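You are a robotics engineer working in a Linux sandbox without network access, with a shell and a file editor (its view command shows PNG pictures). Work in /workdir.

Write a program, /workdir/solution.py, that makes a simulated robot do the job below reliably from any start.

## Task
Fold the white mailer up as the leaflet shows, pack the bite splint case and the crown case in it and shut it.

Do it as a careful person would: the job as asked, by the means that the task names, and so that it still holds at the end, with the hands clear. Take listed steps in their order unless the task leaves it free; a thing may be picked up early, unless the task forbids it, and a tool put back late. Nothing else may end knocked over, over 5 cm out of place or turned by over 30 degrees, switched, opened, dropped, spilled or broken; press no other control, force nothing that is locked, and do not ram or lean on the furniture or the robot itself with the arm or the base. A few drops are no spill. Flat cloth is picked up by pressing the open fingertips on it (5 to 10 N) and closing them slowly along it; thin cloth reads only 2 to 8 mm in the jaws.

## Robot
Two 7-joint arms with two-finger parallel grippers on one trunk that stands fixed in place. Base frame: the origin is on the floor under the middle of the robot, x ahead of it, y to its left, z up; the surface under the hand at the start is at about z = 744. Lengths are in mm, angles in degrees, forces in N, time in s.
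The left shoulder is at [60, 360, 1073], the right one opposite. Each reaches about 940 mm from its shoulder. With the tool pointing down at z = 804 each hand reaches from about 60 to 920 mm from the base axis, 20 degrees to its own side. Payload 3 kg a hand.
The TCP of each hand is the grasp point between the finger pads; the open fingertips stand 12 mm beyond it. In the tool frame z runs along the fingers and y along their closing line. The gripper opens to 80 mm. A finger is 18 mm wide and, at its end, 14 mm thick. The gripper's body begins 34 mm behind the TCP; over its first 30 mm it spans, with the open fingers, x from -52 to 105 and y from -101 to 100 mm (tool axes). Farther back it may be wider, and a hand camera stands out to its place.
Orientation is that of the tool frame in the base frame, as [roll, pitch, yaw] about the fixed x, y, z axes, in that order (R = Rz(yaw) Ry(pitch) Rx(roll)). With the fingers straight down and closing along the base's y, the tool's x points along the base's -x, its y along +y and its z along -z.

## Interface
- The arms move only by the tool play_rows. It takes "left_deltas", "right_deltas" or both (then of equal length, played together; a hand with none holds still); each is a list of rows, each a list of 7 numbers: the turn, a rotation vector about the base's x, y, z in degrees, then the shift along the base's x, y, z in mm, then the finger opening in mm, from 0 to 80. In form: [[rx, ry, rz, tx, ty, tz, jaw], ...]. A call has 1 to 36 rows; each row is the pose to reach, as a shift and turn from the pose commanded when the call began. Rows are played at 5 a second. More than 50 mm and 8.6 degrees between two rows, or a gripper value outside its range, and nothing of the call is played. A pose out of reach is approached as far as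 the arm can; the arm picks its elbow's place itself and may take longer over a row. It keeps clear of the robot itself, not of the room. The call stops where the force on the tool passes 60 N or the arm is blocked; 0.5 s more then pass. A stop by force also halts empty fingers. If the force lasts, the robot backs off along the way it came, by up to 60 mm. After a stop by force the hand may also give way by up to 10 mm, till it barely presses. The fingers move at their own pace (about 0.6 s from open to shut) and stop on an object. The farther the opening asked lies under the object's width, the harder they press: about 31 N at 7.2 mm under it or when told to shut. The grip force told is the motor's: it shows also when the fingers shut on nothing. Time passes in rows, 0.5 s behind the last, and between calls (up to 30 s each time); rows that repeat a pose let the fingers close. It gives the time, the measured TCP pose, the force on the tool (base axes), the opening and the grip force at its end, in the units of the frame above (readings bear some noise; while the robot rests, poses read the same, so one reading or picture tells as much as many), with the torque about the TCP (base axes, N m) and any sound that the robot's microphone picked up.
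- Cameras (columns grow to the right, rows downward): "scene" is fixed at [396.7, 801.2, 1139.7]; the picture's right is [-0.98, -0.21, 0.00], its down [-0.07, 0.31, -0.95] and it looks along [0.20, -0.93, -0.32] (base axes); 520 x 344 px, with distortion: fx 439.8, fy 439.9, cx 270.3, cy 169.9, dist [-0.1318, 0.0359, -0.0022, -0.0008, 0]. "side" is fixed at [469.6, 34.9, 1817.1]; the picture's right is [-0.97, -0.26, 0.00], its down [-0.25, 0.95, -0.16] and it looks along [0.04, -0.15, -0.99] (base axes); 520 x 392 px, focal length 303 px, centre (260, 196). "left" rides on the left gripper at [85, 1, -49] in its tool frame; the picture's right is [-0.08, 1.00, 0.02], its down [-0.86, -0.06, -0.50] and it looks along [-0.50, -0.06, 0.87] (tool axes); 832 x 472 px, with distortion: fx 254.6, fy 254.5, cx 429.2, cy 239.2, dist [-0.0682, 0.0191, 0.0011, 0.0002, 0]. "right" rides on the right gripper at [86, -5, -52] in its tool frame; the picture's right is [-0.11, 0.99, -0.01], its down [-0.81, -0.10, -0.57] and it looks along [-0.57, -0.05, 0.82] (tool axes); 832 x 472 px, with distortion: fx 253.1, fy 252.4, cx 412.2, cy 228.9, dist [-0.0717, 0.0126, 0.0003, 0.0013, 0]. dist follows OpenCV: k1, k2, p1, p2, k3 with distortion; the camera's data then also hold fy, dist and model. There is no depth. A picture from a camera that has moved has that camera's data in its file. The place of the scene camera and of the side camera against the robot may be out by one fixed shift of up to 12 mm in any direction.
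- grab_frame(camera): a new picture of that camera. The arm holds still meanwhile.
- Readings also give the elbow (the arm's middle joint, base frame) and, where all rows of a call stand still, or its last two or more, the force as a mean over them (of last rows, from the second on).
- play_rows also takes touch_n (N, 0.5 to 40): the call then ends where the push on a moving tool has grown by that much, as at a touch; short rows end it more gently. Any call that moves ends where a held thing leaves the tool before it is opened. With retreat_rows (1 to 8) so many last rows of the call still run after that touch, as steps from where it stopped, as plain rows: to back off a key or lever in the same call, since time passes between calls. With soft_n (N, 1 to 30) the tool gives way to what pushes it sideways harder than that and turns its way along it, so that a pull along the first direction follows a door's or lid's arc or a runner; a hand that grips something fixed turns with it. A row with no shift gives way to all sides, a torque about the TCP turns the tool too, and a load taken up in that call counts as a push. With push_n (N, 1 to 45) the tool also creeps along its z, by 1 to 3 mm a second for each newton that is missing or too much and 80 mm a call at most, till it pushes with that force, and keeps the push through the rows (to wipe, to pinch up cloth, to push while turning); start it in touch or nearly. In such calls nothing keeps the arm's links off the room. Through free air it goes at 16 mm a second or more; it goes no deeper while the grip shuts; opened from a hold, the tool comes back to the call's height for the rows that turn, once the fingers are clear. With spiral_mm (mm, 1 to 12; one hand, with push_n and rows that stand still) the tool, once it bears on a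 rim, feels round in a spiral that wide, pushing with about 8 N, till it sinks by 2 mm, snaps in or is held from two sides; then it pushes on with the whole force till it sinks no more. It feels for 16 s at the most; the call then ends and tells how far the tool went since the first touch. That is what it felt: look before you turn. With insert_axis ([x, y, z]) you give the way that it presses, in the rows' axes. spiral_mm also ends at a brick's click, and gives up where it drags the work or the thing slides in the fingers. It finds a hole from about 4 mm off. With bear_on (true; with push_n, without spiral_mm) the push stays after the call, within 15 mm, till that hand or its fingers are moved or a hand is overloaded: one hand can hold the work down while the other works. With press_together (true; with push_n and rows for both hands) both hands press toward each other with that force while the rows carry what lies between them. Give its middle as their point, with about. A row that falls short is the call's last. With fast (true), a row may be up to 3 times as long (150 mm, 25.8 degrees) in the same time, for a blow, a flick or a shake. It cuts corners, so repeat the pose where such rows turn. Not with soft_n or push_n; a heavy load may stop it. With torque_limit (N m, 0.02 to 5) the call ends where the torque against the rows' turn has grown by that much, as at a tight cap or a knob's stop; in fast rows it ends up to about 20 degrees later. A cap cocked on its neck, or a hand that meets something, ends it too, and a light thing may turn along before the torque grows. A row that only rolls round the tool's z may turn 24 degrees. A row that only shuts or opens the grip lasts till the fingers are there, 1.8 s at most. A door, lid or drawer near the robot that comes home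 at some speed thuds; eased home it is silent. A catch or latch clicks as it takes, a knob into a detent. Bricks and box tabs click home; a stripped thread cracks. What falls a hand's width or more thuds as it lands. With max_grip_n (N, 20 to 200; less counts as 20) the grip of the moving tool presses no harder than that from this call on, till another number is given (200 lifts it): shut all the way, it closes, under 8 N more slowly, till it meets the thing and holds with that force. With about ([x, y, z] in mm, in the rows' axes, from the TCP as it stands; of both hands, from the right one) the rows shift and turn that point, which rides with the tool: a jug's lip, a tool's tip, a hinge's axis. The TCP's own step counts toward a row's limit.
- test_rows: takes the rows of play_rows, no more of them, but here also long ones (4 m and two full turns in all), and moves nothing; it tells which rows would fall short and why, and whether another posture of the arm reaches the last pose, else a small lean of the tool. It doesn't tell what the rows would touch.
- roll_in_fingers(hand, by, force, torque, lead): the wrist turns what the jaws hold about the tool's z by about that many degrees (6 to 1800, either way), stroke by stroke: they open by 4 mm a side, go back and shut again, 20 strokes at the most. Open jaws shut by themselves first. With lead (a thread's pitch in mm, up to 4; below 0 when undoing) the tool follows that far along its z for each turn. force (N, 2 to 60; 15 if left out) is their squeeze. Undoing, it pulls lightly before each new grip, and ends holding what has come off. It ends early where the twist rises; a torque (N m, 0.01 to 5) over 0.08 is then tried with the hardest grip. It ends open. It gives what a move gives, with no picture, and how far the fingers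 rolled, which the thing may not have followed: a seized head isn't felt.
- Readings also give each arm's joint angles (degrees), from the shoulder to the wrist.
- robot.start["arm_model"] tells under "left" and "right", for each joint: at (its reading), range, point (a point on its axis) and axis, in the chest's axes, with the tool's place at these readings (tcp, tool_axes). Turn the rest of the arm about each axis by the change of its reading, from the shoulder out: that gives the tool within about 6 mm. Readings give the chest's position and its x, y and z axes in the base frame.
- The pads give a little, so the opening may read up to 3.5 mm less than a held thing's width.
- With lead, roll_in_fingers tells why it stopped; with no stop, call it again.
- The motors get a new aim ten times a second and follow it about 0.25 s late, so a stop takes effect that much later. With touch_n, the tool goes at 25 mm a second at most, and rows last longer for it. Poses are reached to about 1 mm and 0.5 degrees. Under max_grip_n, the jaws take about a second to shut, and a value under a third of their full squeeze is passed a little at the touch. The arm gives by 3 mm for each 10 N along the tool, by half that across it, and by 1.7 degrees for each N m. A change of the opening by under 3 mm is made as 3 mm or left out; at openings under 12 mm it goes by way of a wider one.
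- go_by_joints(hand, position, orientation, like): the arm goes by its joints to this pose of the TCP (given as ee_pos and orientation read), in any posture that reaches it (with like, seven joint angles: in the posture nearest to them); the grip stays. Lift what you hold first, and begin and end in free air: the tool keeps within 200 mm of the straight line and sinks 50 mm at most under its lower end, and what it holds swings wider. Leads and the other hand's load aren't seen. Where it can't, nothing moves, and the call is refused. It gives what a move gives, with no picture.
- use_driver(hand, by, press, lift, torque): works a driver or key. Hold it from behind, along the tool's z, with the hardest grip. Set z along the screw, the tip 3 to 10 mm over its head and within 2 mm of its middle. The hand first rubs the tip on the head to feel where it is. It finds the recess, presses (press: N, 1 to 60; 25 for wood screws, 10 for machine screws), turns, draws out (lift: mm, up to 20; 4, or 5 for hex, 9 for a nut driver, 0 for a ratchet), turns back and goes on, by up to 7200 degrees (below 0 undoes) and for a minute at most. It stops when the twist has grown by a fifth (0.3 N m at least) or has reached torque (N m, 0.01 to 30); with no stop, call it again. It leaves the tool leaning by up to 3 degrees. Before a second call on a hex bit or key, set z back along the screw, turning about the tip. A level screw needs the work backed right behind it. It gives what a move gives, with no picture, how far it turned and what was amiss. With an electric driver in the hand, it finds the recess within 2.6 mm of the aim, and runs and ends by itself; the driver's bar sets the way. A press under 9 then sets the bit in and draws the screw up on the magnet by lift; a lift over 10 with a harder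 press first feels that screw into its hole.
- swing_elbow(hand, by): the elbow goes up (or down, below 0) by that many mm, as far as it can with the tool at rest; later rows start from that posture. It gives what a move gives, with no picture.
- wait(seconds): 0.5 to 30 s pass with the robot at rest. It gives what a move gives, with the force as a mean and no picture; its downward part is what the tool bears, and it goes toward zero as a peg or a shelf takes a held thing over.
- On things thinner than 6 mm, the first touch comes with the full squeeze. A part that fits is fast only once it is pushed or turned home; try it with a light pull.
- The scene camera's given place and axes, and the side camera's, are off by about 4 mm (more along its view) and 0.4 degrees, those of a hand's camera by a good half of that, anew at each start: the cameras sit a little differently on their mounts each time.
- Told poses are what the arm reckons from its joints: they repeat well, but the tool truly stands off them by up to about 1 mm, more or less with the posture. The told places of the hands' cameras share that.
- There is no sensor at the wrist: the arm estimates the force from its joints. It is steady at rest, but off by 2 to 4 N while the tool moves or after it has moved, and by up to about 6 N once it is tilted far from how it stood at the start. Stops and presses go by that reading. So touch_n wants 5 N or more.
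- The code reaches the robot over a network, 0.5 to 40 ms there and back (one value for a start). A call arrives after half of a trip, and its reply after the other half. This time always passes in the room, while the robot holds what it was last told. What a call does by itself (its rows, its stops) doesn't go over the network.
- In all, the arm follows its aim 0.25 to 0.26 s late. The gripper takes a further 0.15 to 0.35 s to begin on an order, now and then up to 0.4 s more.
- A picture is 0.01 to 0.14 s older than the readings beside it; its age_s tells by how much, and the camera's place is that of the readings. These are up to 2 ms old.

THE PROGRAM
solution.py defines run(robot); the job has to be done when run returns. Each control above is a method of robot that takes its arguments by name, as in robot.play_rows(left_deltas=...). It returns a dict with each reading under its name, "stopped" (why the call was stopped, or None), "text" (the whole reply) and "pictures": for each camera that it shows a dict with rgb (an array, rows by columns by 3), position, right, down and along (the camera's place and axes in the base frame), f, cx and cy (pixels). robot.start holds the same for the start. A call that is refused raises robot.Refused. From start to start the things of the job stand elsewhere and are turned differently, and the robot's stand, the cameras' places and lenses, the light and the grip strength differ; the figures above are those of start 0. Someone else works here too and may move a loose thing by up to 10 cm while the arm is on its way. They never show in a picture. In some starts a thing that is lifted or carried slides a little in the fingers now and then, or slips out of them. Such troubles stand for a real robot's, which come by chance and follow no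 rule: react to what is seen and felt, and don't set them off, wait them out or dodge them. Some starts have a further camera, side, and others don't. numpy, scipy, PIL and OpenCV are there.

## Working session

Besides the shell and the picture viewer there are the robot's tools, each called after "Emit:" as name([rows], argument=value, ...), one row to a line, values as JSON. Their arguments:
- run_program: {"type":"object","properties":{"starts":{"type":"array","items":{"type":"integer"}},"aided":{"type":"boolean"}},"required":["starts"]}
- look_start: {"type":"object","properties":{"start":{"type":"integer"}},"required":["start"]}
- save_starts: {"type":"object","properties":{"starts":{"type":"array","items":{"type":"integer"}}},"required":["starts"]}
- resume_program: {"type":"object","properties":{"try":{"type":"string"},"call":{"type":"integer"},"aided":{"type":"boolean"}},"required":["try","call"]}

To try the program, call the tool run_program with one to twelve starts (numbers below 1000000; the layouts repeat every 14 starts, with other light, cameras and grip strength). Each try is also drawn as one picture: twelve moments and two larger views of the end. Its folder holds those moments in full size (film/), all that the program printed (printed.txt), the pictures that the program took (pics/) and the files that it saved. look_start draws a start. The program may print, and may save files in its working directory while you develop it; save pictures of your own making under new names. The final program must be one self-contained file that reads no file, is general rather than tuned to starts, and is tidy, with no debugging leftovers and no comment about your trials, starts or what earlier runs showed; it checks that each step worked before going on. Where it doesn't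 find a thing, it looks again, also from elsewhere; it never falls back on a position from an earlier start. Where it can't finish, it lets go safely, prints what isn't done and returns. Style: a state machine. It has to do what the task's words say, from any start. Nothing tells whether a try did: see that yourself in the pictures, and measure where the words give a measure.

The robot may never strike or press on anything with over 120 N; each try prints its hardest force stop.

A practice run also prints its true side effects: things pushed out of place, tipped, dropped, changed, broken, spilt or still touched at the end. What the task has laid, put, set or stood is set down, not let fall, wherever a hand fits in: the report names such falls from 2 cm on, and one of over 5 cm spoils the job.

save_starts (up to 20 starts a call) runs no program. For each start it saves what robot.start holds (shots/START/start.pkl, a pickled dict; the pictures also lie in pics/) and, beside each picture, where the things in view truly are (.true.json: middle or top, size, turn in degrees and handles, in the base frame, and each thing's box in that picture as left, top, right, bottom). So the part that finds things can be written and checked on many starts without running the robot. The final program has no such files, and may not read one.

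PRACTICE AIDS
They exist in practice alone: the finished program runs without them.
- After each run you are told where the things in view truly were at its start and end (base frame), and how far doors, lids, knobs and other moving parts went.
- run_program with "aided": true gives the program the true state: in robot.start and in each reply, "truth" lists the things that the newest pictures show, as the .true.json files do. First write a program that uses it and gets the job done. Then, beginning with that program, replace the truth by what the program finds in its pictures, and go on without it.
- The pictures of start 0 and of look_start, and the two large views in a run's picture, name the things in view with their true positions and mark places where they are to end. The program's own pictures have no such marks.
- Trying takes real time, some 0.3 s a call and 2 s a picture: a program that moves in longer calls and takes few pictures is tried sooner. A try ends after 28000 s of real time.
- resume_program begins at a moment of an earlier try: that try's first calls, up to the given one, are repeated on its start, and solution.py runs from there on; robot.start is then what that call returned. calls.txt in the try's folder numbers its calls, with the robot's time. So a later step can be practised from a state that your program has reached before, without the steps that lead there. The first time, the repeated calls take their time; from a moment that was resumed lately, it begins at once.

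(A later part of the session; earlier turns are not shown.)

```bash
cd /workdir && cat p/f_job.py
```

```text
# ---------------------------------------------------------------- the job

SETTING_TIME = 8  # a crease held this long keeps about 60 % of its bend
SPRUNG = 53  # so a wall that was stood up springs back to this angle
LIFT = (0, 1, 2, 3, 4, 6, 8, 10, 12, 15, 18, 21, 25, 30, 35, 40, 45, 50)  # angles of a lift by the edge
LID = ("lid", "wing", "tuck flap")
EARS = [(hand, end) for end in ("front", "back") for hand in HANDS]
SIDE_FLAP = ("outer wall", "wall top", "inner wall")
FLAP_SHAPES = {"flat": (0, 0, 0), "sprung": (52, 40, 72), "rolled": (90, 90, 90)}
UPRIGHT = dict.fromkeys(["front wall", "back wall"] + [f"{hand} {end} ear" for hand, end in EARS], 90)


def on_tuck_flap(lid, bend, along, outside=0.0):
    """y and z of a point on the tuck flap, with the lid raised by lid degrees and the flap bent by bend."""
    (c, s), (flap_c, flap_s) = cos_sin(lid), cos_sin(lid - bend)
    return 57.5 - 109.8 * c - along * flap_c + outside * flap_s, 64.3 + 109.8 * s + along * flap_s + outside * flap_c


class Job:
    """Each state does one step, checks it and returns the next state.

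    A state that meets trouble is entered again once the hands are clear; it looks first, and
    goes on from what it sees.
    """

    ATTEMPTS = 3

    def __init__(self, robot):
        self.arms = Arms(robot)
        self.corrections = {hand: np.zeros(7) for hand in HANDS}
        self.mailer = self.table = self.lead = None
        self.cases, self.visits = {}, Counter()

    def run(self):
        state, troubles = self.survey, Counter()
        while state:
            self.visits[state] += 1
            try:
                state = state()
            except Trouble as trouble:
                step = state.__name__.replace("_", " ")
                print(f"{step}: {trouble}")
                self.withdraw()
                troubles[state] += 1
                if troubles[state] == self.ATTEMPTS:
                    print(f"Not done: the step '{step}' and all that follows it. The mailer is not packed and shut.")
                    return
        print("Done: the mailer is folded, holds both cases and is shut.")

    # ------------------------------------------------------------ looking

    def view(self, hand):
        picture = self.arms.call("grab_frame", camera=hand)["pictures"][hand]
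        return View(picture, hand, self.arms.pose(hand), self.corrections)

    def overviews(self, spread=230):
        """Pictures of the whole table from high up."""
        views = []
        for x in (580, 400):
            frame = Mailer([x, 0, TABLE_ABOUT], WORK_YAW)
            self.arms.move_together({hand: [poser(frame, hand)(spread, 0, 360), STAY, STAY] for hand in HANDS})
            views += [self.view(hand) for hand in HANDS]
        return views

    def go_home(self, hands=HANDS):
        """Hands clear of the mailer, with their cameras on it."""
        self.arms.move_together({hand: [poser(self.mailer, hand)(140, -90, 260, spin=60), STAY, STAY] for hand in hands})
        for hand in hands:
            self.arms.raise_elbow(hand)

    def look(self, hands=HANDS, doubtful=()):
        """Find the mailer anew; the panels whose names end in a doubtful word don't count."""
        self.go_home(hands)
        views = [self.view(hand) for hand in hands]
        panels = [name for name in PANELS if not name.endswith(doubtful)]
        for span, swing, band in ((16, 4, 4), (130, 40, 8)):
            shifts = np.arange(-span, span + 1, band)
            guess = search(self.mailer, views, panels, grid(shifts, shifts, 0), range(-swing, swing + 1, band // 2), band)
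            mailer, agreeing = refine(guess, views, panels)
            if agreeing > 150 * len(hands):
                self.mailer = mailer
                return views
        raise Trouble("the mailer is not where it was")

    def measure(self, views, panel, low, high):
        self.mailer = self.mailer.bent(panel, crease_angle(self.mailer, views, panel, range(low, high + 1, 2)))
        return self.mailer.angles[panel]

    def search_cases(self, names, views):
        """Find the cases in these pictures, or else in new ones from other places."""
        for spread in (230, 400, 150, None):
            found = {name: find_case(name, views, self.table) for name in names}
            self.cases.update({name: case for name, case in found.items() if case})
            names = [name for name in names if not found[name]]
            if not names:
                return
            views = self.overviews(spread) if spread else []
        raise Trouble(f"the {names[0]} is not to be seen")

    def withdraw(self, hands=HANDS):
        """Set down what is carried, let go of the rest and lift the hands clear."""
        arms = self.arms
        for hand in hands:
            try:
                if arms.carrying == hand and arms.width(hand) > 15:
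                    arms.carrying = None
                    arms.shift(hand, (self.table.height - arms.tip(hand)[2]) * Z, step=4, touch_n=6)
                arms.carrying = None if arms.carrying == hand else arms.carrying
                if arms.tip(hand)[2] < TABLE_ABOUT + 240:
                    arms.take_over(hand)
                    if arms.width(hand) > arms.told[hand].jaw + 1:
                        arms.jaws(hand, arms.width(hand) + 10)
                    arms.shift(hand, -90 * arms.told[hand].axes[:, 2], step=8)
                    arms.shift(hand, (TABLE_ABOUT + 260 - arms.tip(hand)[2]) * Z, step=20)
            except Trouble as trouble:
                print(f"while lifting the {hand} hand clear: {trouble}")

    # ------------------------------------------------------------ handling the cases

    def grip_on(self, case, hand):
        """The pose that takes a case by its long sides; far away the wrist leans toward the shoulder."""
        outward = bearing(case.place - SHOULDERS[hand])
        askew = wrap(case.yaw - outward, 90 if case.length < 1.2 * case.width else 180)
        ahead, across = cos_sin(askew)
        needed = max(0, stretch(hand, case.place) - REACH) / 2.9
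        lean = np.clip(needed * across, -8, 8)
        tilt = min(21, (needed - lean * across) / max(ahead, 0.3))
        height = 8 + 0.5 * abs(lean)
        return poser(Mailer(case.place, outward + askew - 90), "right")(0, 0, height, 80, lean=-lean, tilt=-tilt)

    def pick(self, name, hand):
        """Take the case and lift it just clear of the other things. Gives the pose it was taken in."""
        arms = self.arms
        heights = [170, 95, 35]
        for _ in range(9):
            expected, height = self.cases[name], heights.pop(0)
            grip = self.grip_on(expected, hand)
            arms.move(hand, grip._replace(place=grip.place + height * Z), STAY, STAY, step=min(40, height / 3))
            case = self.cases[name] = find_case(name, [self.view(hand)], self.table) or expected
            if case is expected or np.linalg.norm(case.place - expected.place) > 15:
                heights = [130, 35]
            if not heights:
                break
        else:
            raise Trouble(f"the {name} is no longer where it was")
        grip = self.grip_on(case, hand)
        arms.move(hand, grip._replace(place=grip.place + 22 * Z), step=8)
        if arms.move(hand, grip, step=4, touch_n=8) and arms.pose(hand)[0][2] > grip.place[2] + 5:
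            raise Trouble(f"the fingers came down on the {name}")
        arms.jaws(hand, 0, max_grip_n=200)
        if abs(arms.width(hand) - case.width) > 10:
            raise Trouble(f"the jaws missed the {name}")
        arms.carrying = hand
        arms.shift(hand, 28 * Z, step=10)
        return grip

    def release(self, hand, gap):
        if self.arms.width(hand) < 30:
            raise Trouble("the case has slipped out of the fingers")
        self.arms.carrying = None
        self.arms.jaws(hand, self.arms.width(hand) + gap)

    def park(self, name, place):
        arms, hand = self.arms, nearer_hand(self.cases[name].place)
        grip = self.pick(name, hand)
        target = grip.place + place - self.cases[name].place
        arms.move(hand, Waypoint(target + 28 * Z), step=20)
        arms.move(hand, Waypoint(target), step=3, touch_n=6)
        self.release(hand, 16)
        arms.shift(hand, 170 * Z)

    # ------------------------------------------------------------ moving the flat blank

    def drag(self, poses):
        """Move the blank along the poses between two fingertips, as far as the arms get in one stroke."""
        arms = self.arms
        notch, count = best_stroke(poses)
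        if count < 2:
            raise Trouble("the mailer is out of the hands' reach")
        twist = WORK_YAW - (poses[0].yaw + poses[count - 1].yaw) / 2
        spins = {hand: 90 * round((twist + 45 * SIDE[hand]) / 90) for hand in HANDS}

        def in_notch(hand, pose, gap, z):
            fingertip = np.abs(turn(Z, spins[hand]) @ [14, 9, 0])
            x, y, _ = SIDE[hand] * (notch + np.sign(notch) * (fingertip + gap))
            return poser(pose, "right")(x, y, z + self.table.height - pose.origin[2], 0, spin=spins[hand])

        def both(stations, **options):
            return arms.move_together({hand: [in_notch(hand, *s) for s in stations] for hand in HANDS}, **options)

        start, end = poses[0], poses[count - 1]
        both([(start, 18, 160)] * 3)
        seen, agreeing = refine(start, [self.view(hand) for hand in HANDS], PANELS)
        if agreeing < 200 or np.linalg.norm(seen.origin - start.origin) > 10:
            raise Trouble("the mailer is no longer where it was")
        both([(start, 18, 26)], step=20)
        if both([(start, 18, 9)], step=4, touch_n=8) or not both([(start, 18, -10)], step=1.5, touch_n=6):
            raise Trouble("the fingertips did not find the table")
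        self.table.height = arms.tip(max(HANDS, key=lambda hand: arms.force(hand)[2]))[2]
        both([(start, 18, 0), (start, -1, 0)], step=5)
        both([(pose, -1, 0) for pose in poses[:count]])
        both([(end, 6, 0), (end, 8, 30)], step=5)
        both([(end, 8, 200)])

    # ------------------------------------------------------------ states

    def survey(self):
        """Find the blank, the table and the cases."""
        views = self.overviews(230 if self.table else 230 + 80 * (self.visits[self.survey] - 1))
        self.mailer = find_blank(views)
        table, self.table = self.table, self.table or Table(views, self.mailer)
        self.mailer.origin[2] = self.table.height
        self.search_cases(CASES, views)
        if not table:
            self.table.note_obstacles(self.cases.values())
        return self.arrange

    def arrange(self):
        """Make one move toward a layout in which the blank faces the robot with room all round."""
        plan = plan_layout(self.mailer, self.cases, self.table)
        if plan.parking:
            self.park(*next(iter(plan.parking.items())))
        elif not arrived(plan.poses):
            self.drag(plan.poses)
        else:
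            return self.calibrate
        return self.survey

    def calibrate(self):
        """Feel the table's height, and find how the cameras sit by seeing the blank from three sides."""
        arms, heights, views = self.arms, [], []
        self.go_home()
        for hand in HANDS:
            at = poser(self.mailer, hand)
            arms.move(hand, at(130, 0, 60, 0, spin=60))
            arms.move(hand, at(130, 0, 14), step=12)
            if not arms.move(hand, at(130, 0, -10), step=1.5, touch_n=6):
                raise Trouble("the fingertips did not find the table")
            heights.append(arms.tip(hand)[2] - CARD)
            arms.ease_off(hand, 12)
            self.go_home([hand])
        self.table.height = self.mailer.origin[2] = np.mean(heights)
        for x, y, z, spin in ((140, -90, 260, 60), (130, 110, 220, 150), (150, -40, 200, -25)):
            arms.move_together({hand: [poser(self.mailer, hand)(x, y, z, spin=spin), STAY, STAY] for hand in HANDS})
            views += [self.view(hand) for hand in HANDS]
        self.mailer, agreeing = refine(self.mailer, views, PANELS, lenses=True)
        if agreeing < 2500:
            raise Trouble("the mailer is no longer where it was")
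        self.lead = nearer_hand(self.mailer.origin)
        return self.crease_ears

    def crease_ears(self):
        """Give all four ears a lasting bend, so that they turn in with their walls."""
        for _ in range(3):
            views = self.look(doubtful=("ear",))
            slack = [(hand, end) for hand, end in EARS if self.measure(views, f"{hand} {end} ear", 0, 110) < 75]
            if not slack:
                return self.raise_front_wall
            for k, (hand, end) in enumerate(slack):
                if k:
                    self.look(doubtful=("ear",))
                self.crease_ear(hand, end)
        raise Trouble("an ear does not stay up")

    def crease_ear(self, hand, end):
        arms, helper, y = self.arms, OTHER[hand], 84 if end == "back" else -84
        at, helper_at = poser(self.mailer, hand), poser(self.mailer, helper)

        def underside(angle, along):
            c, s = cos_sin(angle)
            return 85 + along * c + 1.5 * s, y, 1.5 + along * s - 1.5 * c

        def on_wall(z, x=45):
            return helper_at(x, 1.05 * y, z, 24, spin=90, lean=18, point=(9, 0, 12))

        def at_edge(angle, along, lean=0, up=0.0):
            return at(*np.add(underside(angle, along), up * Z), 0, lean=lean, point=(0, 14, 12))

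        def behind(angle, along, up_finger=0, lean=20):
            return at(*underside(angle, along), 0, spin=90, lean=lean, point=(-9, 0, 12 - up_finger))

        arms.move_together({hand: [at_edge(0, 90, up=80)], helper: [on_wall(80, x=140)]})
        arms.move_together({hand: [at_edge(0, 62, up=70), at_edge(0, 58, up=15)],
                            helper: [on_wall(70), on_wall(15)]}, step=15)
        arms.move(helper, on_wall(CARD), step=4)
        arms.push(helper, 30, bear_on=True)
        if self.mailer.angles[f"{hand} {end} ear"] < 15:  # lift it by the friction of a finger pressed to its edge
            arms.move(hand, at_edge(0, 55, up=-0.7), STAY, at_edge(0, 46, up=-0.7), step=3)
            arms.move(hand, *[at_edge(angle, 46, lean=0.3 * angle) for angle in LIFT])
            arms.wait(5)
            arms.move(hand, at_edge(50, 58, lean=15), at_edge(35, 70, lean=10), step=5)
        arms.move(hand, behind(30, 70), behind(20, 60, 10))
        arms.move(hand, *[behind(angle, 51, 7.25 + angle / 8) for angle in (22, 30, 40, 50, 60, 70)],
                  *[behind(angle, 35) for angle in (*range(75, 150, 10), 152, 158)], step=4)
        arms.wait(SETTING_TIME)
        arms.move(hand, behind(130, 40), behind(110, 45), behind(90, 55), behind(80, 90), behind(45, 120, lean=0))
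        arms.move(helper, on_wall(70), on_wall(90, x=140))
        self.mailer = self.mailer.bent(f"{hand} {end} ear", 94)

    def look_at_wall(self, wall, hands=HANDS):
        """Find the mailer, and whether this wall still lies flat or how far it has sprung back."""
< truncated lines 302-346 >
....look_at_wall(wall, [hand])
        raise Trouble(f"the {wall} does not come up")

    def let_ear_go(self, hand):
        self.arms.jaws(hand, 16)
        self.arms.shift(hand, 90 * Z, step=15)

    def raise_front_wall(self):
        self.crank(self.lead, "front wall", 28, -24)
        self.arms.shift(self.lead, self.mailer.axes @ [0, -PULL, 1], step=8)
        self.mailer.origin = self.mailer.to_base(-PULL * Y)
        self.let_ear_go(self.lead)
        if self.look_at_wall("front wall") < SPRUNG - 10:
            raise Trouble("the front wall has fallen back")
        return self.raise_back_wall

    def raise_back_wall(self):
        """Stand the back wall up; then the other gripper's body, laid across two ears, holds both walls upright."""
        arms, hand, helper = self.arms, self.lead, OTHER[self.lead]
        self.crank(hand, "back wall", 38, -10)
        self.look([helper])
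        at = poser(self.mailer, helper)
        arms.move(helper, at(140, -42, 140, 0, lean=-3), at(140, -42, 70, lean=-3))
        arms.move(helper, at(140, -42, 34, lean=-3), step=12)
        arms.move(helper, *[at(140, y, z, lean=-3) for y, z in ((-42, 23), (-30, 20), (-19, 15), (-10, 10), (-3, 5))], step=2)
        arms.push(helper, 35, bear_on=True)
        self.let_ear_go(hand)
        self.mailer.angles.update(UPRIGHT)
        return self.roll_first_side

    def roll_first_side(self):
        hand, helper = self.lead, OTHER[self.lead]
        self.roll_side(hand)
        self.arms.ease_off(helper)
        self.arms.shift(helper, self.mailer.axes @ [0, -10, 50])
        return self.roll_second_side

    def roll_second_side(self):
        arms, hand, helper = self.arms, OTHER[self.lead], self.lead
        self.look_at_side(hand, HANDS)
        at = poser(self.mailer, helper)
        arms.move(helper, at(100, -20, 110, 0, spin=45, lean=12))
        arms.move(helper, at(85, -15, 85, spin=45, lean=12), step=12)
        arms.move(helper, at(85, -15, 68, spin=45, lean=12), step=3)
        arms.push(helper, 25, bear_on=True)
        self.roll_side(hand)
        arms.ease_off(helper)
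        arms.shift(helper, self.mailer.axes @ [0, -10, 50])
        return self.pack

    def look_at_side(self, hand, hands):
        """Find the mailer, and whether this side's flap is flat, has sprung half open or is rolled up."""
        views = self.look(hands, doubtful=tuple(f"{hand} {panel}" for panel in SIDE_FLAP))
        panels = [f"{hand} {panel}" for panel in SIDE_FLAP]
        shapes = {shape: Mailer(self.mailer.origin, self.mailer.yaw, self.mailer.angles | dict(zip(panels, angles)))
                  for shape, angles in FLAP_SHAPES.items()}
        shape = min(shapes, key=lambda shape: sum(view.misfit(shapes[shape], self.table) for view in views))
        self.mailer = shapes[shape]
        return shape, views

    def roll_side(self, hand):
        """While the other hand holds the mailer down, roll a side flap over the ears until its tabs click."""
        for attempts_left in range(4, -1, -1):
            shape, views = self.look_at_side(hand, [hand])
            if shape == "rolled":
                return
            if min(crease_angle(self.mailer, views, wall, range(30, 93, 4)) for wall in ("front wall", "back wall")) < 65:
                raise Trouble("the front and back walls are not upright")
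            if not attempts_left:
                raise Trouble(f"the tabs of the {hand} wall do not stay home")
            try:
                if shape == "flat":
                    self.lift_side_flap(hand)
                self.roll_over(hand, shape)
                self.press_tabs_home(hand)
            except Trouble as trouble:
                print(f"rolling the {hand} wall: {trouble}")
                self.withdraw([hand])

    def lift_side_flap(self, hand):
        """Bend the flap's end up by the friction of a finger pressed to its edge, so that a finger fits under it."""
        arms, at = self.arms, poser(self.mailer, hand)

        def at_edge(angle, along, up=0.0):
            c, s = cos_sin(angle)
            top_c, top_s = cos_sin(np.interp(angle, [0, 15, 50], [0, 7, 12]))
            return at(151.3 + 6.9 * top_c + along * c + 1.5 * s, -4, 1.5 + 6.9 * top_s + along * s - 1.5 * c + up, 0,
                      lean=0.2 * angle, point=(0, 14, 12))

        arms.move(hand, at_edge(0, 80, up=130), at_edge(0, 72, up=70))
        arms.move(hand, at_edge(0, 72, up=15), step=12)
        arms.move(hand, at_edge(0, 66, up=-0.8), STAY, at_edge(0, 55.5, up=-0.8), step=3)
        arms.move(hand, *[at_edge(angle, 55.5) for angle in LIFT])
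        arms.wait(5)
        arms.move(hand, at_edge(50, 68), at_edge(30, 72), step=5)

    def roll_over(self, hand, shape):
        """The inner finger raises the flap and tucks its end down inside; the outer one keeps the wall up."""
        arms, at = self.arms, poser(self.mailer, hand)

        def finger_back(x, z, lean, jaw=0):
            return at(x, -4, z, jaw, lean=lean, point=(0, 14 + jaw / 2, 12))

        def raising(angle, jaw=0):
            c, s = cos_sin(angle)
            return finger_back(88.3 + 92 * c, 1.5 + 92 * s, np.interp(angle, [32, 60], [30, 25]), jaw)

        def astride(x, z, lean, outer_x):
            jaw = (outer_x - x) / cos_sin(lean)[0]
            return at(x, -4, z, jaw, lean=lean, point=(0, jaw / 2, 12))

        def tucking(angle, along, lean, outer_x=90.5):
            c, s = cos_sin(angle)
            return astride(82 + along * c + 1.5 * s, 67 + along * s - 1.5 * c, lean, outer_x)

        if shape == "flat":
            arms.move(hand, finger_back(225, 14, 20), step=5)
            arms.move(hand, finger_back(211, 15, 20), finger_back(203, 28, 25), finger_back(191, 38, 30),
                      finger_back(180, 42, 30), raising(32), raising(45), raising(60, 30),
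                      *[raising(angle, 60) for angle in range(70, 111, 10)], astride(52, 80, 25, 110), step=4, swing=3)
        else:
            arms.move(hand, astride(88, 140, 32, 150))
            arms.move(hand, astride(88, 80, 32, 150), astride(50, 79, 30, 112), step=4)
        for stage in ([astride(36, 82, 25, 100), tucking(172, 50, 25, 92)],
                      [tucking(185, 49, 24), tucking(200, 47, 22), tucking(215, 45, 18)],
                      [tucking(230, 43, 12), tucking(240, 42, 8), tucking(250, 41, 4)],
                      [tucking(258, 40.5, 0), tucking(265, 40, 0)]):
            arms.move(hand, *stage, step=3, swing=2, max_grip_n=200)
            if np.linalg.norm(arms.force(hand)) > 35:
                raise Trouble(f"the {hand} inner wall is caught on something")

    def press_tabs_home(self, hand):
        """The jaws hold the tabs over their slots while the palm presses on the wall's top."""
        arms, at = self.arms, poser(self.mailer, hand)
        for force, jaw in ((36, 9.8), (45, 9.8), (45, 9.2)):
            clicks = arms.clicks
            arms.move(hand, at(86, -4, 26, 0), STAY, at(86, -4, 24, 14), STAY, STAY, step=9)
            arms.move(hand, at(86, -4, 23, jaw), STAY, STAY)
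            arms.push(hand, force, rows=15)
            arms.ease_off(hand)
            if arms.clicks > clicks:
                break
        arms.move(hand, at(85, -4, 30, 22), at(85, -4, 90, 22), step=8)

    def packed(self, name):
        return np.all(np.abs(self.mailer.from_base(self.cases[name].place)[:2]) < [70, 45])

    def pack(self):
        """Put the first case that is still outside into the box."""
        self.search_cases(CASES, self.look())
        waiting = [name for name in CASES if not self.packed(name)]
        if not waiting:
            return self.crease_wings
        arms, name = self.arms, waiting[0]
        x, y, _ = self.mailer.from_base(self.cases[name].place)
        hand = "right" if x > 0 else "left"
        at = poser(self.mailer, hand)
        inside = [self.mailer.from_base(self.cases[other].place)[0] for other in CASES if other not in waiting]
        side = -SIDE[hand] * np.sign(inside[0]) if inside else 1

        arms.move(OTHER[hand], poser(self.mailer, OTHER[hand])(270, -20, 220, spin=45))
        arms.move(hand, at(270, 0, 250, spin=45))
        self.pick(name, hand)
        half = arms.width(hand) / 2
        slot = side * ((56 if inside else 50) - half)
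        place = self.mailer.to_base([SIDE[hand] * max(abs(x), 265), y, 0])
        arms.move(hand, Waypoint(np.append(place[:2], arms.told[hand].place[2])),
                  at(265, -4, 36), at(200, -4, 36), at(150, -4, 88), at(slot, -4, 88), step=20)
        arms.move(hand, at(slot, -4, 21), step=4, touch_n=7)
        if self.mailer.from_base(arms.tip(hand))[2] > 30:
            raise Trouble(f"the {name} does not go down into the box")
        self.release(hand, 4)
        arms.move(hand, at(slot, -4, 50), step=8)
        if not inside:  # push it aside for the second case, but leave room for the lid's wing
            arms.move(hand, at(slot - half - 22, -4, 50, 0))
            arms.move(hand, at(slot - half - 22, -4, 20.5), at(62 - 2 * half - 14, -4, 20.5), step=4)
        arms.shift(hand, 70 * Z, step=15)
        arms.move(hand, at(150, -20, 150))
        return self.pack

    def hold_side_wall(self, hand):
        arms, at = self.arms, poser(self.mailer, hand)
        arms.move(hand, at(130, -70, 110, 30, tilt=-15), at(85, -51, 85, tilt=-15))
        arms.move(hand, at(85, -36, 36, tilt=-15), step=10)
        arms.jaws(hand, 0, max_grip_n=200)
        if not 5 < arms.width(hand) < 14:
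            raise Trouble(f"the jaws missed the {hand} wall")
        arms.push(hand, 15, bear_on=True)

    def let_side_wall_go(self, hand):
        arms = self.arms
        arms.ease_off(hand, 5)
        arms.jaws(hand, 24)
        arms.shift(hand, -55 * arms.told[hand].axes[:, 2], step=12)
        arms.move(hand, poser(self.mailer, hand)(180, -80, 130))

    def crease_wings(self):
        for hand in HANDS:
            self.look()
            self.arms.move(hand, poser(self.mailer, hand)(260, -20, 200, spin=45))
            self.hold_side_wall(OTHER[hand])
            self.crease_wing(hand)
            self.let_side_wall_go(OTHER[hand])
        return self.crease_tuck_flap

    def crease_wing(self, hand):
        """From the side, push the wing forward with the back of a finger, then squeeze it toward the lid."""
        arms, at = self.arms, poser(self.mailer, hand)

        def behind(angle, along, jaw, face, away=0):
            c, s = cos_sin(angle)
            return at(77 + along * c + 1.5 * s + away, 59 - along * s + 1.5 * c, 122 + away / 3, jaw,
                      spin=90, lean=72, point=(9, jaw / 2 + face, 12))

        arms.move(hand, behind(-30, 45, 0, 14, away=90))
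        arms.move(hand, behind(-30, 45, 0, 14), step=15)
        arms.move(hand, *[behind(angle, 40, 0, 14) for angle in (0, 15, 30, 45)],
                  behind(55, 42, 20, 14), behind(65, 44, 40, 14), behind(75, 45, 60, 14), behind(88, 46, 60, 14),
                  behind(95, 32, 60, 0), behind(110, 31, 48, 0), behind(125, 31, 32, 0),
                  behind(140, 30, 21, 0), behind(157, 30, 14.7, 0), step=3, max_grip_n=200)
        arms.wait(SETTING_TIME)
        arms.move(hand, behind(125, 31, 45, 0), behind(95, 34, 60, 0), step=4)
        arms.move(hand, behind(95, 34, 60, 0, away=110), step=15)
        self.stand_aside(hand)
        self.mailer = self.mailer.bent(f"{hand} wing", 93)

    def stand_aside(self, hand):
        self.arms.move(hand, poser(self.mailer, hand)(270, -20, 220, spin=45))
        self.arms.raise_elbow(hand)

    def crease_tuck_flap(self):
        """Pinch the flap from the side and bend it forward."""
        arms, hand = self.arms, "left"
        self.look()
        at = poser(self.mailer, hand)

        def on_flap(bend, jaw, away=0):
            return at(54 + away, *on_tuck_flap(92, bend, 34), jaw, spin=90, lean=75, tilt=2 - bend)

        arms.move(hand, at(260, -20, 200, spin=45))
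        self.hold_side_wall(OTHER[hand])
        arms.move(hand, on_flap(0, 60, away=100))
        arms.move(hand, on_flap(0, 60), step=15)
        arms.jaws(hand, 0, max_grip_n=20)
        arms.move(hand, *[on_flap(bend, 0) for bend in range(5, 86, 5)], swing=3)
        arms.wait(6)
        arms.move(hand, *[on_flap(bend, 0) for bend in range(80, 49, -5)])
        arms.jaws(hand, 16)
        arms.move(hand, on_flap(50, 16, away=100), step=15)
        self.stand_aside(hand)
        self.let_side_wall_go(OTHER[hand])
        self.stand_aside(OTHER[hand])
        self.mailer = self.mailer.bent("tuck flap", 47)
        return self.shut

    def shut(self):
        """One finger on the tuck flap draws the lid down and steers the flap in behind the front wall."""
        arms, hand, helper = self.arms, "left", "right"
        self.look(doubtful=("tuck flap",))

        def on_rim(z, away=0):
            return poser(self.mailer, helper)(91 + away, -33, z, 80, spin=90, lean=16, point=(0, -47, 12))

        def on_flap(lid, bend, along, face=0, jaw=63, forward=0, down=0):
            y, z = on_tuck_flap(lid, bend, along, CARD / 2)
            return poser(self.mailer, hand)(35, y - forward, z - down, jaw, spin=90, lean=15, tilt=-11,
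                                            point=(9, jaw / 2 + face, 12))

        arms.move(helper, on_rim(110, away=30))
        arms.move(helper, on_rim(80), step=10)
        arms.move(helper, on_rim(62), step=3)
        arms.push(helper, 30, bear_on=True)
        self.look([hand], doubtful=("tuck flap",))
        arms.move(hand, poser(self.mailer, hand)(150, 0, 260, 63, spin=90, lean=15, tilt=-11), on_flap(92, 48, 50, 14, down=-40))
        arms.move(hand, on_flap(92, 48, 50, 14), on_flap(91, 65, 50, 14), on_flap(88, 85, 50, 14), step=3)
        arms.move(hand, on_flap(75, 88, 36), on_flap(65, 90, 36), on_flap(55, 94, 36), step=3)
        for bend in (116, 124, 132):
            arms.move(hand, on_flap(46, bend - 10, 36), on_flap(40, bend - 2, 37), step=3)
            if not arms.move(hand, *[on_flap(lid, bend, 37.5) for lid in (35, 28, 23)], step=3, touch_n=12):
                break
        else:
            raise Trouble("the tuck flap does not go in")
        arms.move(hand, on_flap(23, 110, 38, jaw=80, forward=19, down=-1),
                  on_flap(23, 110, 38, jaw=80, forward=21, down=14), step=3)
        arms.push(hand, 15, rows=8)
        arms.wait(10)
        for each in (hand, helper):
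            arms.ease_off(each)
            arms.shift(each, 60 * Z)
            self.go_home([each])
        self.mailer.angles.update({"lid": 90, "tuck flap": 90})
        return self.inspect

    def inspect(self):
        """See that the lid stays shut by itself."""
        self.arms.wait(SETTING_TIME)
        views = self.look(doubtful=LID)
        if self.measure(views, "lid", 0, 92) < 80:
            raise Trouble("the lid has sprung open")
        return None


def run(robot):
    Job(robot).run()
```

```bash
cd /workdir && sed -n 298,350p p/f_job.py; cat p/z_dev.py; cat mk lg tr
```

```text
        self.mailer = self.mailer.bent(f"{hand} {end} ear", 94)

    def look_at_wall(self, wall, hands=HANDS):
        """Find the mailer, and whether this wall still lies flat or how far it has sprung back."""
        views = self.look(hands, doubtful=("front wall", "front ear") if wall == "front wall" else (wall, "back ear", *LID))
        if self.measure(views, wall, 0, 66) < 15:
            self.mailer = self.mailer.bent(wall, 0)
        return self.mailer.angles[wall]

    def hold_side_flap(self, hand):
        arms, at = self.arms, poser(self.mailer, hand)
        arms.move(hand, at(175, 0, 130, 60, spin=90), at(175, 0, 60, spin=90))
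        arms.move(hand, at(175, 0, 15, spin=90), step=12)
        arms.move(hand, at(175, 0, CARD, spin=90), step=4)
        arms.push(hand, 30, bear_on=True)

    def crank(self, hand, wall, first_tilt, last_tilt):
        """Pinch an upright ear and use it as a crank to stand its wall up; ends holding it.

        The wrist can't turn all the way with the wall, so it takes a new grip on the way.
        """
        arms, way = self.arms, 1 if wall == "back wall" else -1

        def on_ear(angle, jaw=0, up=-1.0):
            c, s = cos_sin(angle)
            return poser(self.mailer, hand)(85, way * (56.5 + 41 * (c - s)), 1.5 + 41 * (c + s) + up, jaw,
                                            tilt=way * max(last_tilt, first_tilt + start - angle), point=(0, 0, 3))

        start = self.look_at_wall(wall)
        self.hold_side_flap(OTHER[hand])
        for _ in range(4):
            end = min(start + first_tilt - last_tilt, 75)
            arms.move(hand, on_ear(start, 30, up=95), on_ear(start, 30, up=45))
            arms.move(hand, on_ear(start, 30, up=0), step=10)
            arms.jaws(hand, 0, max_grip_n=20)
            arms.wait(0.5)
            if not 1 < arms.width(hand) < 6:
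                raise Trouble(f"the jaws missed the {wall}'s ear")
            arms.move(hand, *[on_ear(angle) for angle in np.linspace(start, end, 16)])
            if end > 60:
                arms.move(hand, *[on_ear(angle) for angle in np.linspace(end, 90.5, 10)], push_n=20)
                arms.wait(SETTING_TIME)
                arms.ease_off(OTHER[hand])
                arms.shift(OTHER[hand], 120 * Z)
                self.mailer = self.mailer.bent(wall, 90)
                return
            arms.wait(SETTING_TIME)
            self.let_ear_go(hand)
            start = self.look_at_wall(wall, [hand])
        raise Trouble(f"the {wall} does not come up")

    def let_ear_go(self, hand):
        self.arms.jaws(hand, 16)


# ======== development layer (not part of the final program)
import pickle as _pk, sys as _sys, json as _js, builtins as _bi, traceback as _tb
_log=open('log.txt','w'); _tr=open('trace.txt','w'); D=dict(truth={},n=0,job=None,pic=0,fresh=set())
def print(*a,both=True):
    s=' '.join(map(str,a))+'\n'; _tr.write(s); _tr.flush()
    if both: _log.write(s); _log.flush()
SH={'front wall':'F','back wall':'B','lid':'lid','tuck flap':'tuck','left lid wing':'Lw','right lid wing':'Rw','left front ear':'LFe','right front ear':'RFe','left back ear':'LBe','right back ear':'RBe','left outer wall':'Lo','left wall top':'Lt','left inner wall':'Li','right outer wall':'Ro','right wall top':'Rt','right inner wall':'Ri'}
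def _f(v,n=1): return ','.join(f'{x:.{n}f}' for x in v)
def _angles():
    T=D['truth']; return ' '.join(f"{v}={T['white mailer '+k]['now']:.0f}" for k,v in SH.items() if 'white mailer '+k in D['fresh'] and abs(T['white mailer '+k]['now'])>1.5 and (abs(T['white mailer '+k]['now']-90)>1.5 or v in('lid','tuck','Lw','Rw')))
def _err():
    M=D['job'].mailer; m=D['truth'].get('white mailer')
    if M is None or m is None or 'white mailer' not in D['fresh']: return ''
    return f"@{_f(M.from_base(np.array(m['centre']))-[0,0,1.5])} y{wrap(m['yaw']-M.yaw):.1f}"+(f" TILT{m['tilt']}" if m['tilt'] else '')
def _wrap(cls,name):
    def deco(f):
        old=getattr(cls,name)
        def new(s,*a,**k): return f(old,s,*a,**k)
        new.__name__=name; setattr(cls,name,new)
    return deco
@_wrap(Arms,'call')
def _(old,s,control,**k):
    r=old(s,control,**k); D['n']+=1
    if r.get('truth'): D['truth'].update({t['name']:t for t in r['truth']}); D['fresh']={t['name'] for t in r['truth']}
    K=tuple(h+x for h in HANDS for x in ('_ee_pos','_orientation','_contact_force','_mean force','_still pressing','_torque','_width','_finger_force','_joint angles','_elbow',' joints allow'))+('time_s','chest','stops so far')
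    if control!='grab_frame':
        fr=_sys._getframe()
        while fr and not isinstance(fr.f_locals.get('self'),Job): fr=fr.f_back
        where=f'{fr.f_code.co_name}:{fr.f_lineno}' if fr else '?'
        for l in r['text'].split('\n'):
            if l and not l.startswith(K): print('  NOTE',D['n'],where,l[:170],both='touch_n' not in k or 'reach' in l or 'held' in l)
        M=D['job'].mailer
        if M: print(' ',D['n'],where,*[f"|{h[0]} {_f(M.from_base(s.tip(h)))} F {_f(s.force(h)@M.axes,0)} w{s.width(h):.1f} e{_f(np.array(s.reading[h+'_elbow'])[1:]*[-SIDE[h],1],0)} j{_f(np.array(s.reading[h+'_joint angles'])[[0,2]],0)}" for h in HANDS if h+'_deltas' in k or k.get('hand')==h or control=='wait' and k['seconds']>1 or np.linalg.norm(s.force(h))>8],'|',_angles(),_err(),both=False)
    return r
@_wrap(Job,'view')
def _(old,s,hand):
    r=s.arms.call('grab_frame',camera=hand); p=r['pictures'][hand]; M=s.mailer
    _pk.dump(dict(p={**p,'rgb':cv2.imencode('.png',np.asarray(p['rgb']))[1]},hand=hand,pose=s.arms.pose(hand),cor=dict(s.corrections),truth=dict(D['truth']),fresh=D['fresh'],state=D.get('state'),M=M and (M.origin,M.yaw,M.angles)),open(f"v{D['n']:03d}.pkl",'wb'))
    return View(p,hand,s.arms.pose(hand),s.corrections)
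_refine=refine
def refine(*a,**k):
    r=_refine(*a,**k); D['agree']=r[1]; return r
@_wrap(Job,'look')
def _(old,s,*a,**k):
    M=s.mailer
    try: return old(s,*a,**k)
    finally: print('  look',D['n'],'moved',_f(M.from_base(s.mailer.origin)[:2]),f'{wrap(s.mailer.yaw-M.yaw):.1f}','L',D.get('agree'),_err(),_angles())
@_wrap(Job,'measure')
def _(old,s,v,panel,*a):
    r=old(s,v,panel,*a); t=D['truth'].get('white mailer '+panel.replace('wing','lid wing')); print('  measure',panel,r,t and t['now'],both=bool(not t or abs(r-t['now'])>5)); return r
@_wrap(Job,'look_at_side')
def _(old,s,hand,hands):
    r=old(s,hand,hands); P=[f'{hand} {p}' for p in SIDE_FLAP]
    print('  side',hand,r[0],[int(sum(v.misfit(Mailer(s.mailer.origin,s.mailer.yaw,s.mailer.angles|dict(zip(P,a))),s.table) for v in r[1])) for a in FLAP_SHAPES.values()],[crease_angle(s.mailer,r[1],w,range(30,93,4)) for w in ('front wall','back wall')]); return r
_find_case=find_case
def find_case(name,*a):
    c=_find_case(name,*a); t=D['truth'].get(name)
    if c and t: print('  case',name[:5],'err',_f(c.place[:2]-t['centre'][:2]),f"y{wrap(c.yaw-t['yaw'],90):.0f}",_f(np.array([c.length,c.width])-t['size'][:2]),both=bool(np.linalg.norm(c.place[:2]-t['centre'][:2])>5))
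    else: print('  case',name[:5],c and _f(c.place),both=not c)
    return c
_plan=plan_layout
def plan_layout(*a):
    p=_plan(*a); print('  plan',f'{p.cost:.0f}',_f(p.poses[-1].origin,0),'from',_f(p.poses[0].origin,0),round(p.poses[0].yaw),_err(),{k[:5]:_f(v[:2],0) for k,v in p.parking.items()}); return p
class _Stop(Exception): pass
def _state(old,s):
    D['state']=old.__name__; M=s.mailer
    print('==',old.__name__,'call',D['n'],f"t{s.arms.reading['time_s']:.0f}")
    _pk.dump(dict(state=old.__name__,n=D['n'],M=M and (M.origin.tolist(),float(M.yaw),M.angles),cor={h:v.tolist() for h,v in s.corrections.items()},table=s.table and (float(s.table.height),s.table.outline.tolist()),told={h:(t.place.tolist(),t.axes.tolist(),float(t.jaw)) for h,t in s.arms.told.items()},cases={k:(c.place.tolist(),*map(float,c[1:])) for k,c in s.cases.items()},extra={k:v for k,v in vars(s).items() if isinstance(v,(str,int,float))}),open(f"s{D['n']:03d}.pkl",'wb'))
    if old.__name__==STOP: raise _Stop
    return old(s)
for _n in 'survey arrange calibrate crease_ears raise_front_wall raise_back_wall roll_first_side roll_second_side pack crease_wings crease_tuck_flap shut inspect'.split():
    if hasattr(Job,_n): _wrap(Job,_n)(_state)
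def run(robot):
    j=D['job']=Job(robot)
    if robot.start.get('truth'): D['truth']={t['name']:t for t in robot.start['truth']}
    if RESUME:
        R=RESUME; D['n']=R['n']; j.mailer=R['M'] and Mailer(*R['M']); j.corrections.update({h:np.array(v) for h,v in R['cor'].items()})
        if R['table']: j.table=Table.__new__(Table); j.table.height=R['table'][0]; j.table.outline=np.array(R['table'][1])
        j.arms.told={h:Waypoint(np.array(t[0]),np.array(t[1]),t[2]) for h,t in R['told'].items()}
        j.cases={k:Case(np.array(c[0]),*c[1:]) for k,c in R['cases'].items()}; vars(j).update(R['extra'])
        def first(): del j.survey; return getattr(j,R['state'])
        j.survey=first
    try: j.run()
    except _Stop: pass
    except Exception: print(_tb.format_exc())
    M=j.mailer; T=D['truth']
    if M: print('END',f"t{j.arms.reading['time_s']:.0f}",_angles(),*[f"{n[:5]} {_f(M.from_base(np.array(T[n]['centre'])),0)} y{wrap(T[n]['yaw']-M.yaw,90):.0f}" for n in CASES if n in T])
#!/usr/bin/env python3
"""mk [final] [stop=STATE] [resume=RUN:CALL]"""
import sys,glob,pickle,py_compile,os
os.chdir('/workdir'); a=dict(x.split('=') for x in sys.argv[1:] if '=' in x)
s=''.join(open(f).read() for f in sorted(glob.glob('p/[a-y]_*.py')))
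if 'final' not in sys.argv:
    R=None
    if 'resume' in a:
        r,n=a['resume'].split(':'); R=pickle.load(open(glob.glob(f'runs/{r}*/s{int(n):03d}.pkl')[0],'rb'))
        if 'state' in a: R['state']=a['state']
    s+=open('p/z_dev.py').read()+f"\nSTOP={a.get('stop')!r}\nRESUME={R!r}\n"+(open(a['add']).read() if 'add' in a else '')
open('solution.py','w').write(s); py_compile.compile('solution.py',doraise=True)
#!/bin/bash
# lg N : logs of the last N runs, short
for d in $(ls -d /workdir/runs/* | sort | tail -${1:-1}); do echo "#### $(basename $d)"; python3 - $d <<'P'
import sys,re
out=''
for l in open(sys.argv[1]+'/log.txt').read().split('\n'):
    l=re.sub(r' [LR][FB]e=9[2-6]','',l).replace('; the commanded pose is now the measured one','').replace('approached as far as the arm can: ','')
    m=re.match(r'  look \d+ moved (\S+),(\S+) (\S+) L (\d+) (?:@(\S+),(\S+),\S+ y(\S+))?(.*)',l)
    if m and max(abs(float(m[1])),abs(float(m[2])))<6 and (not m[5] or max(abs(float(m[5])),abs(float(m[6])))<1.7 and abs(float(m[7]))<1.1) and not m[8].strip(): out+=f' .{m[4]}'; continue
    if l.startswith('== arrange'): continue
    if l.startswith('=='): out+=' ['+l[3:].replace('call ','')+']'
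    else: out+='\n'+l[:210]
print(out)
P
done
#!/bin/bash
# tr FROM TO [run]
d=$(ls -d /workdir/runs/${3}* | sort | tail -1)
awk -v a=$1 -v b=$2 '$1 ~ /^[0-9]+$/ {n=$1} n>=a && n<=b' $d/trace.txt | sed -E 's/ [LR][FB]e=9[2-6]//g' | cut -c1-190
```

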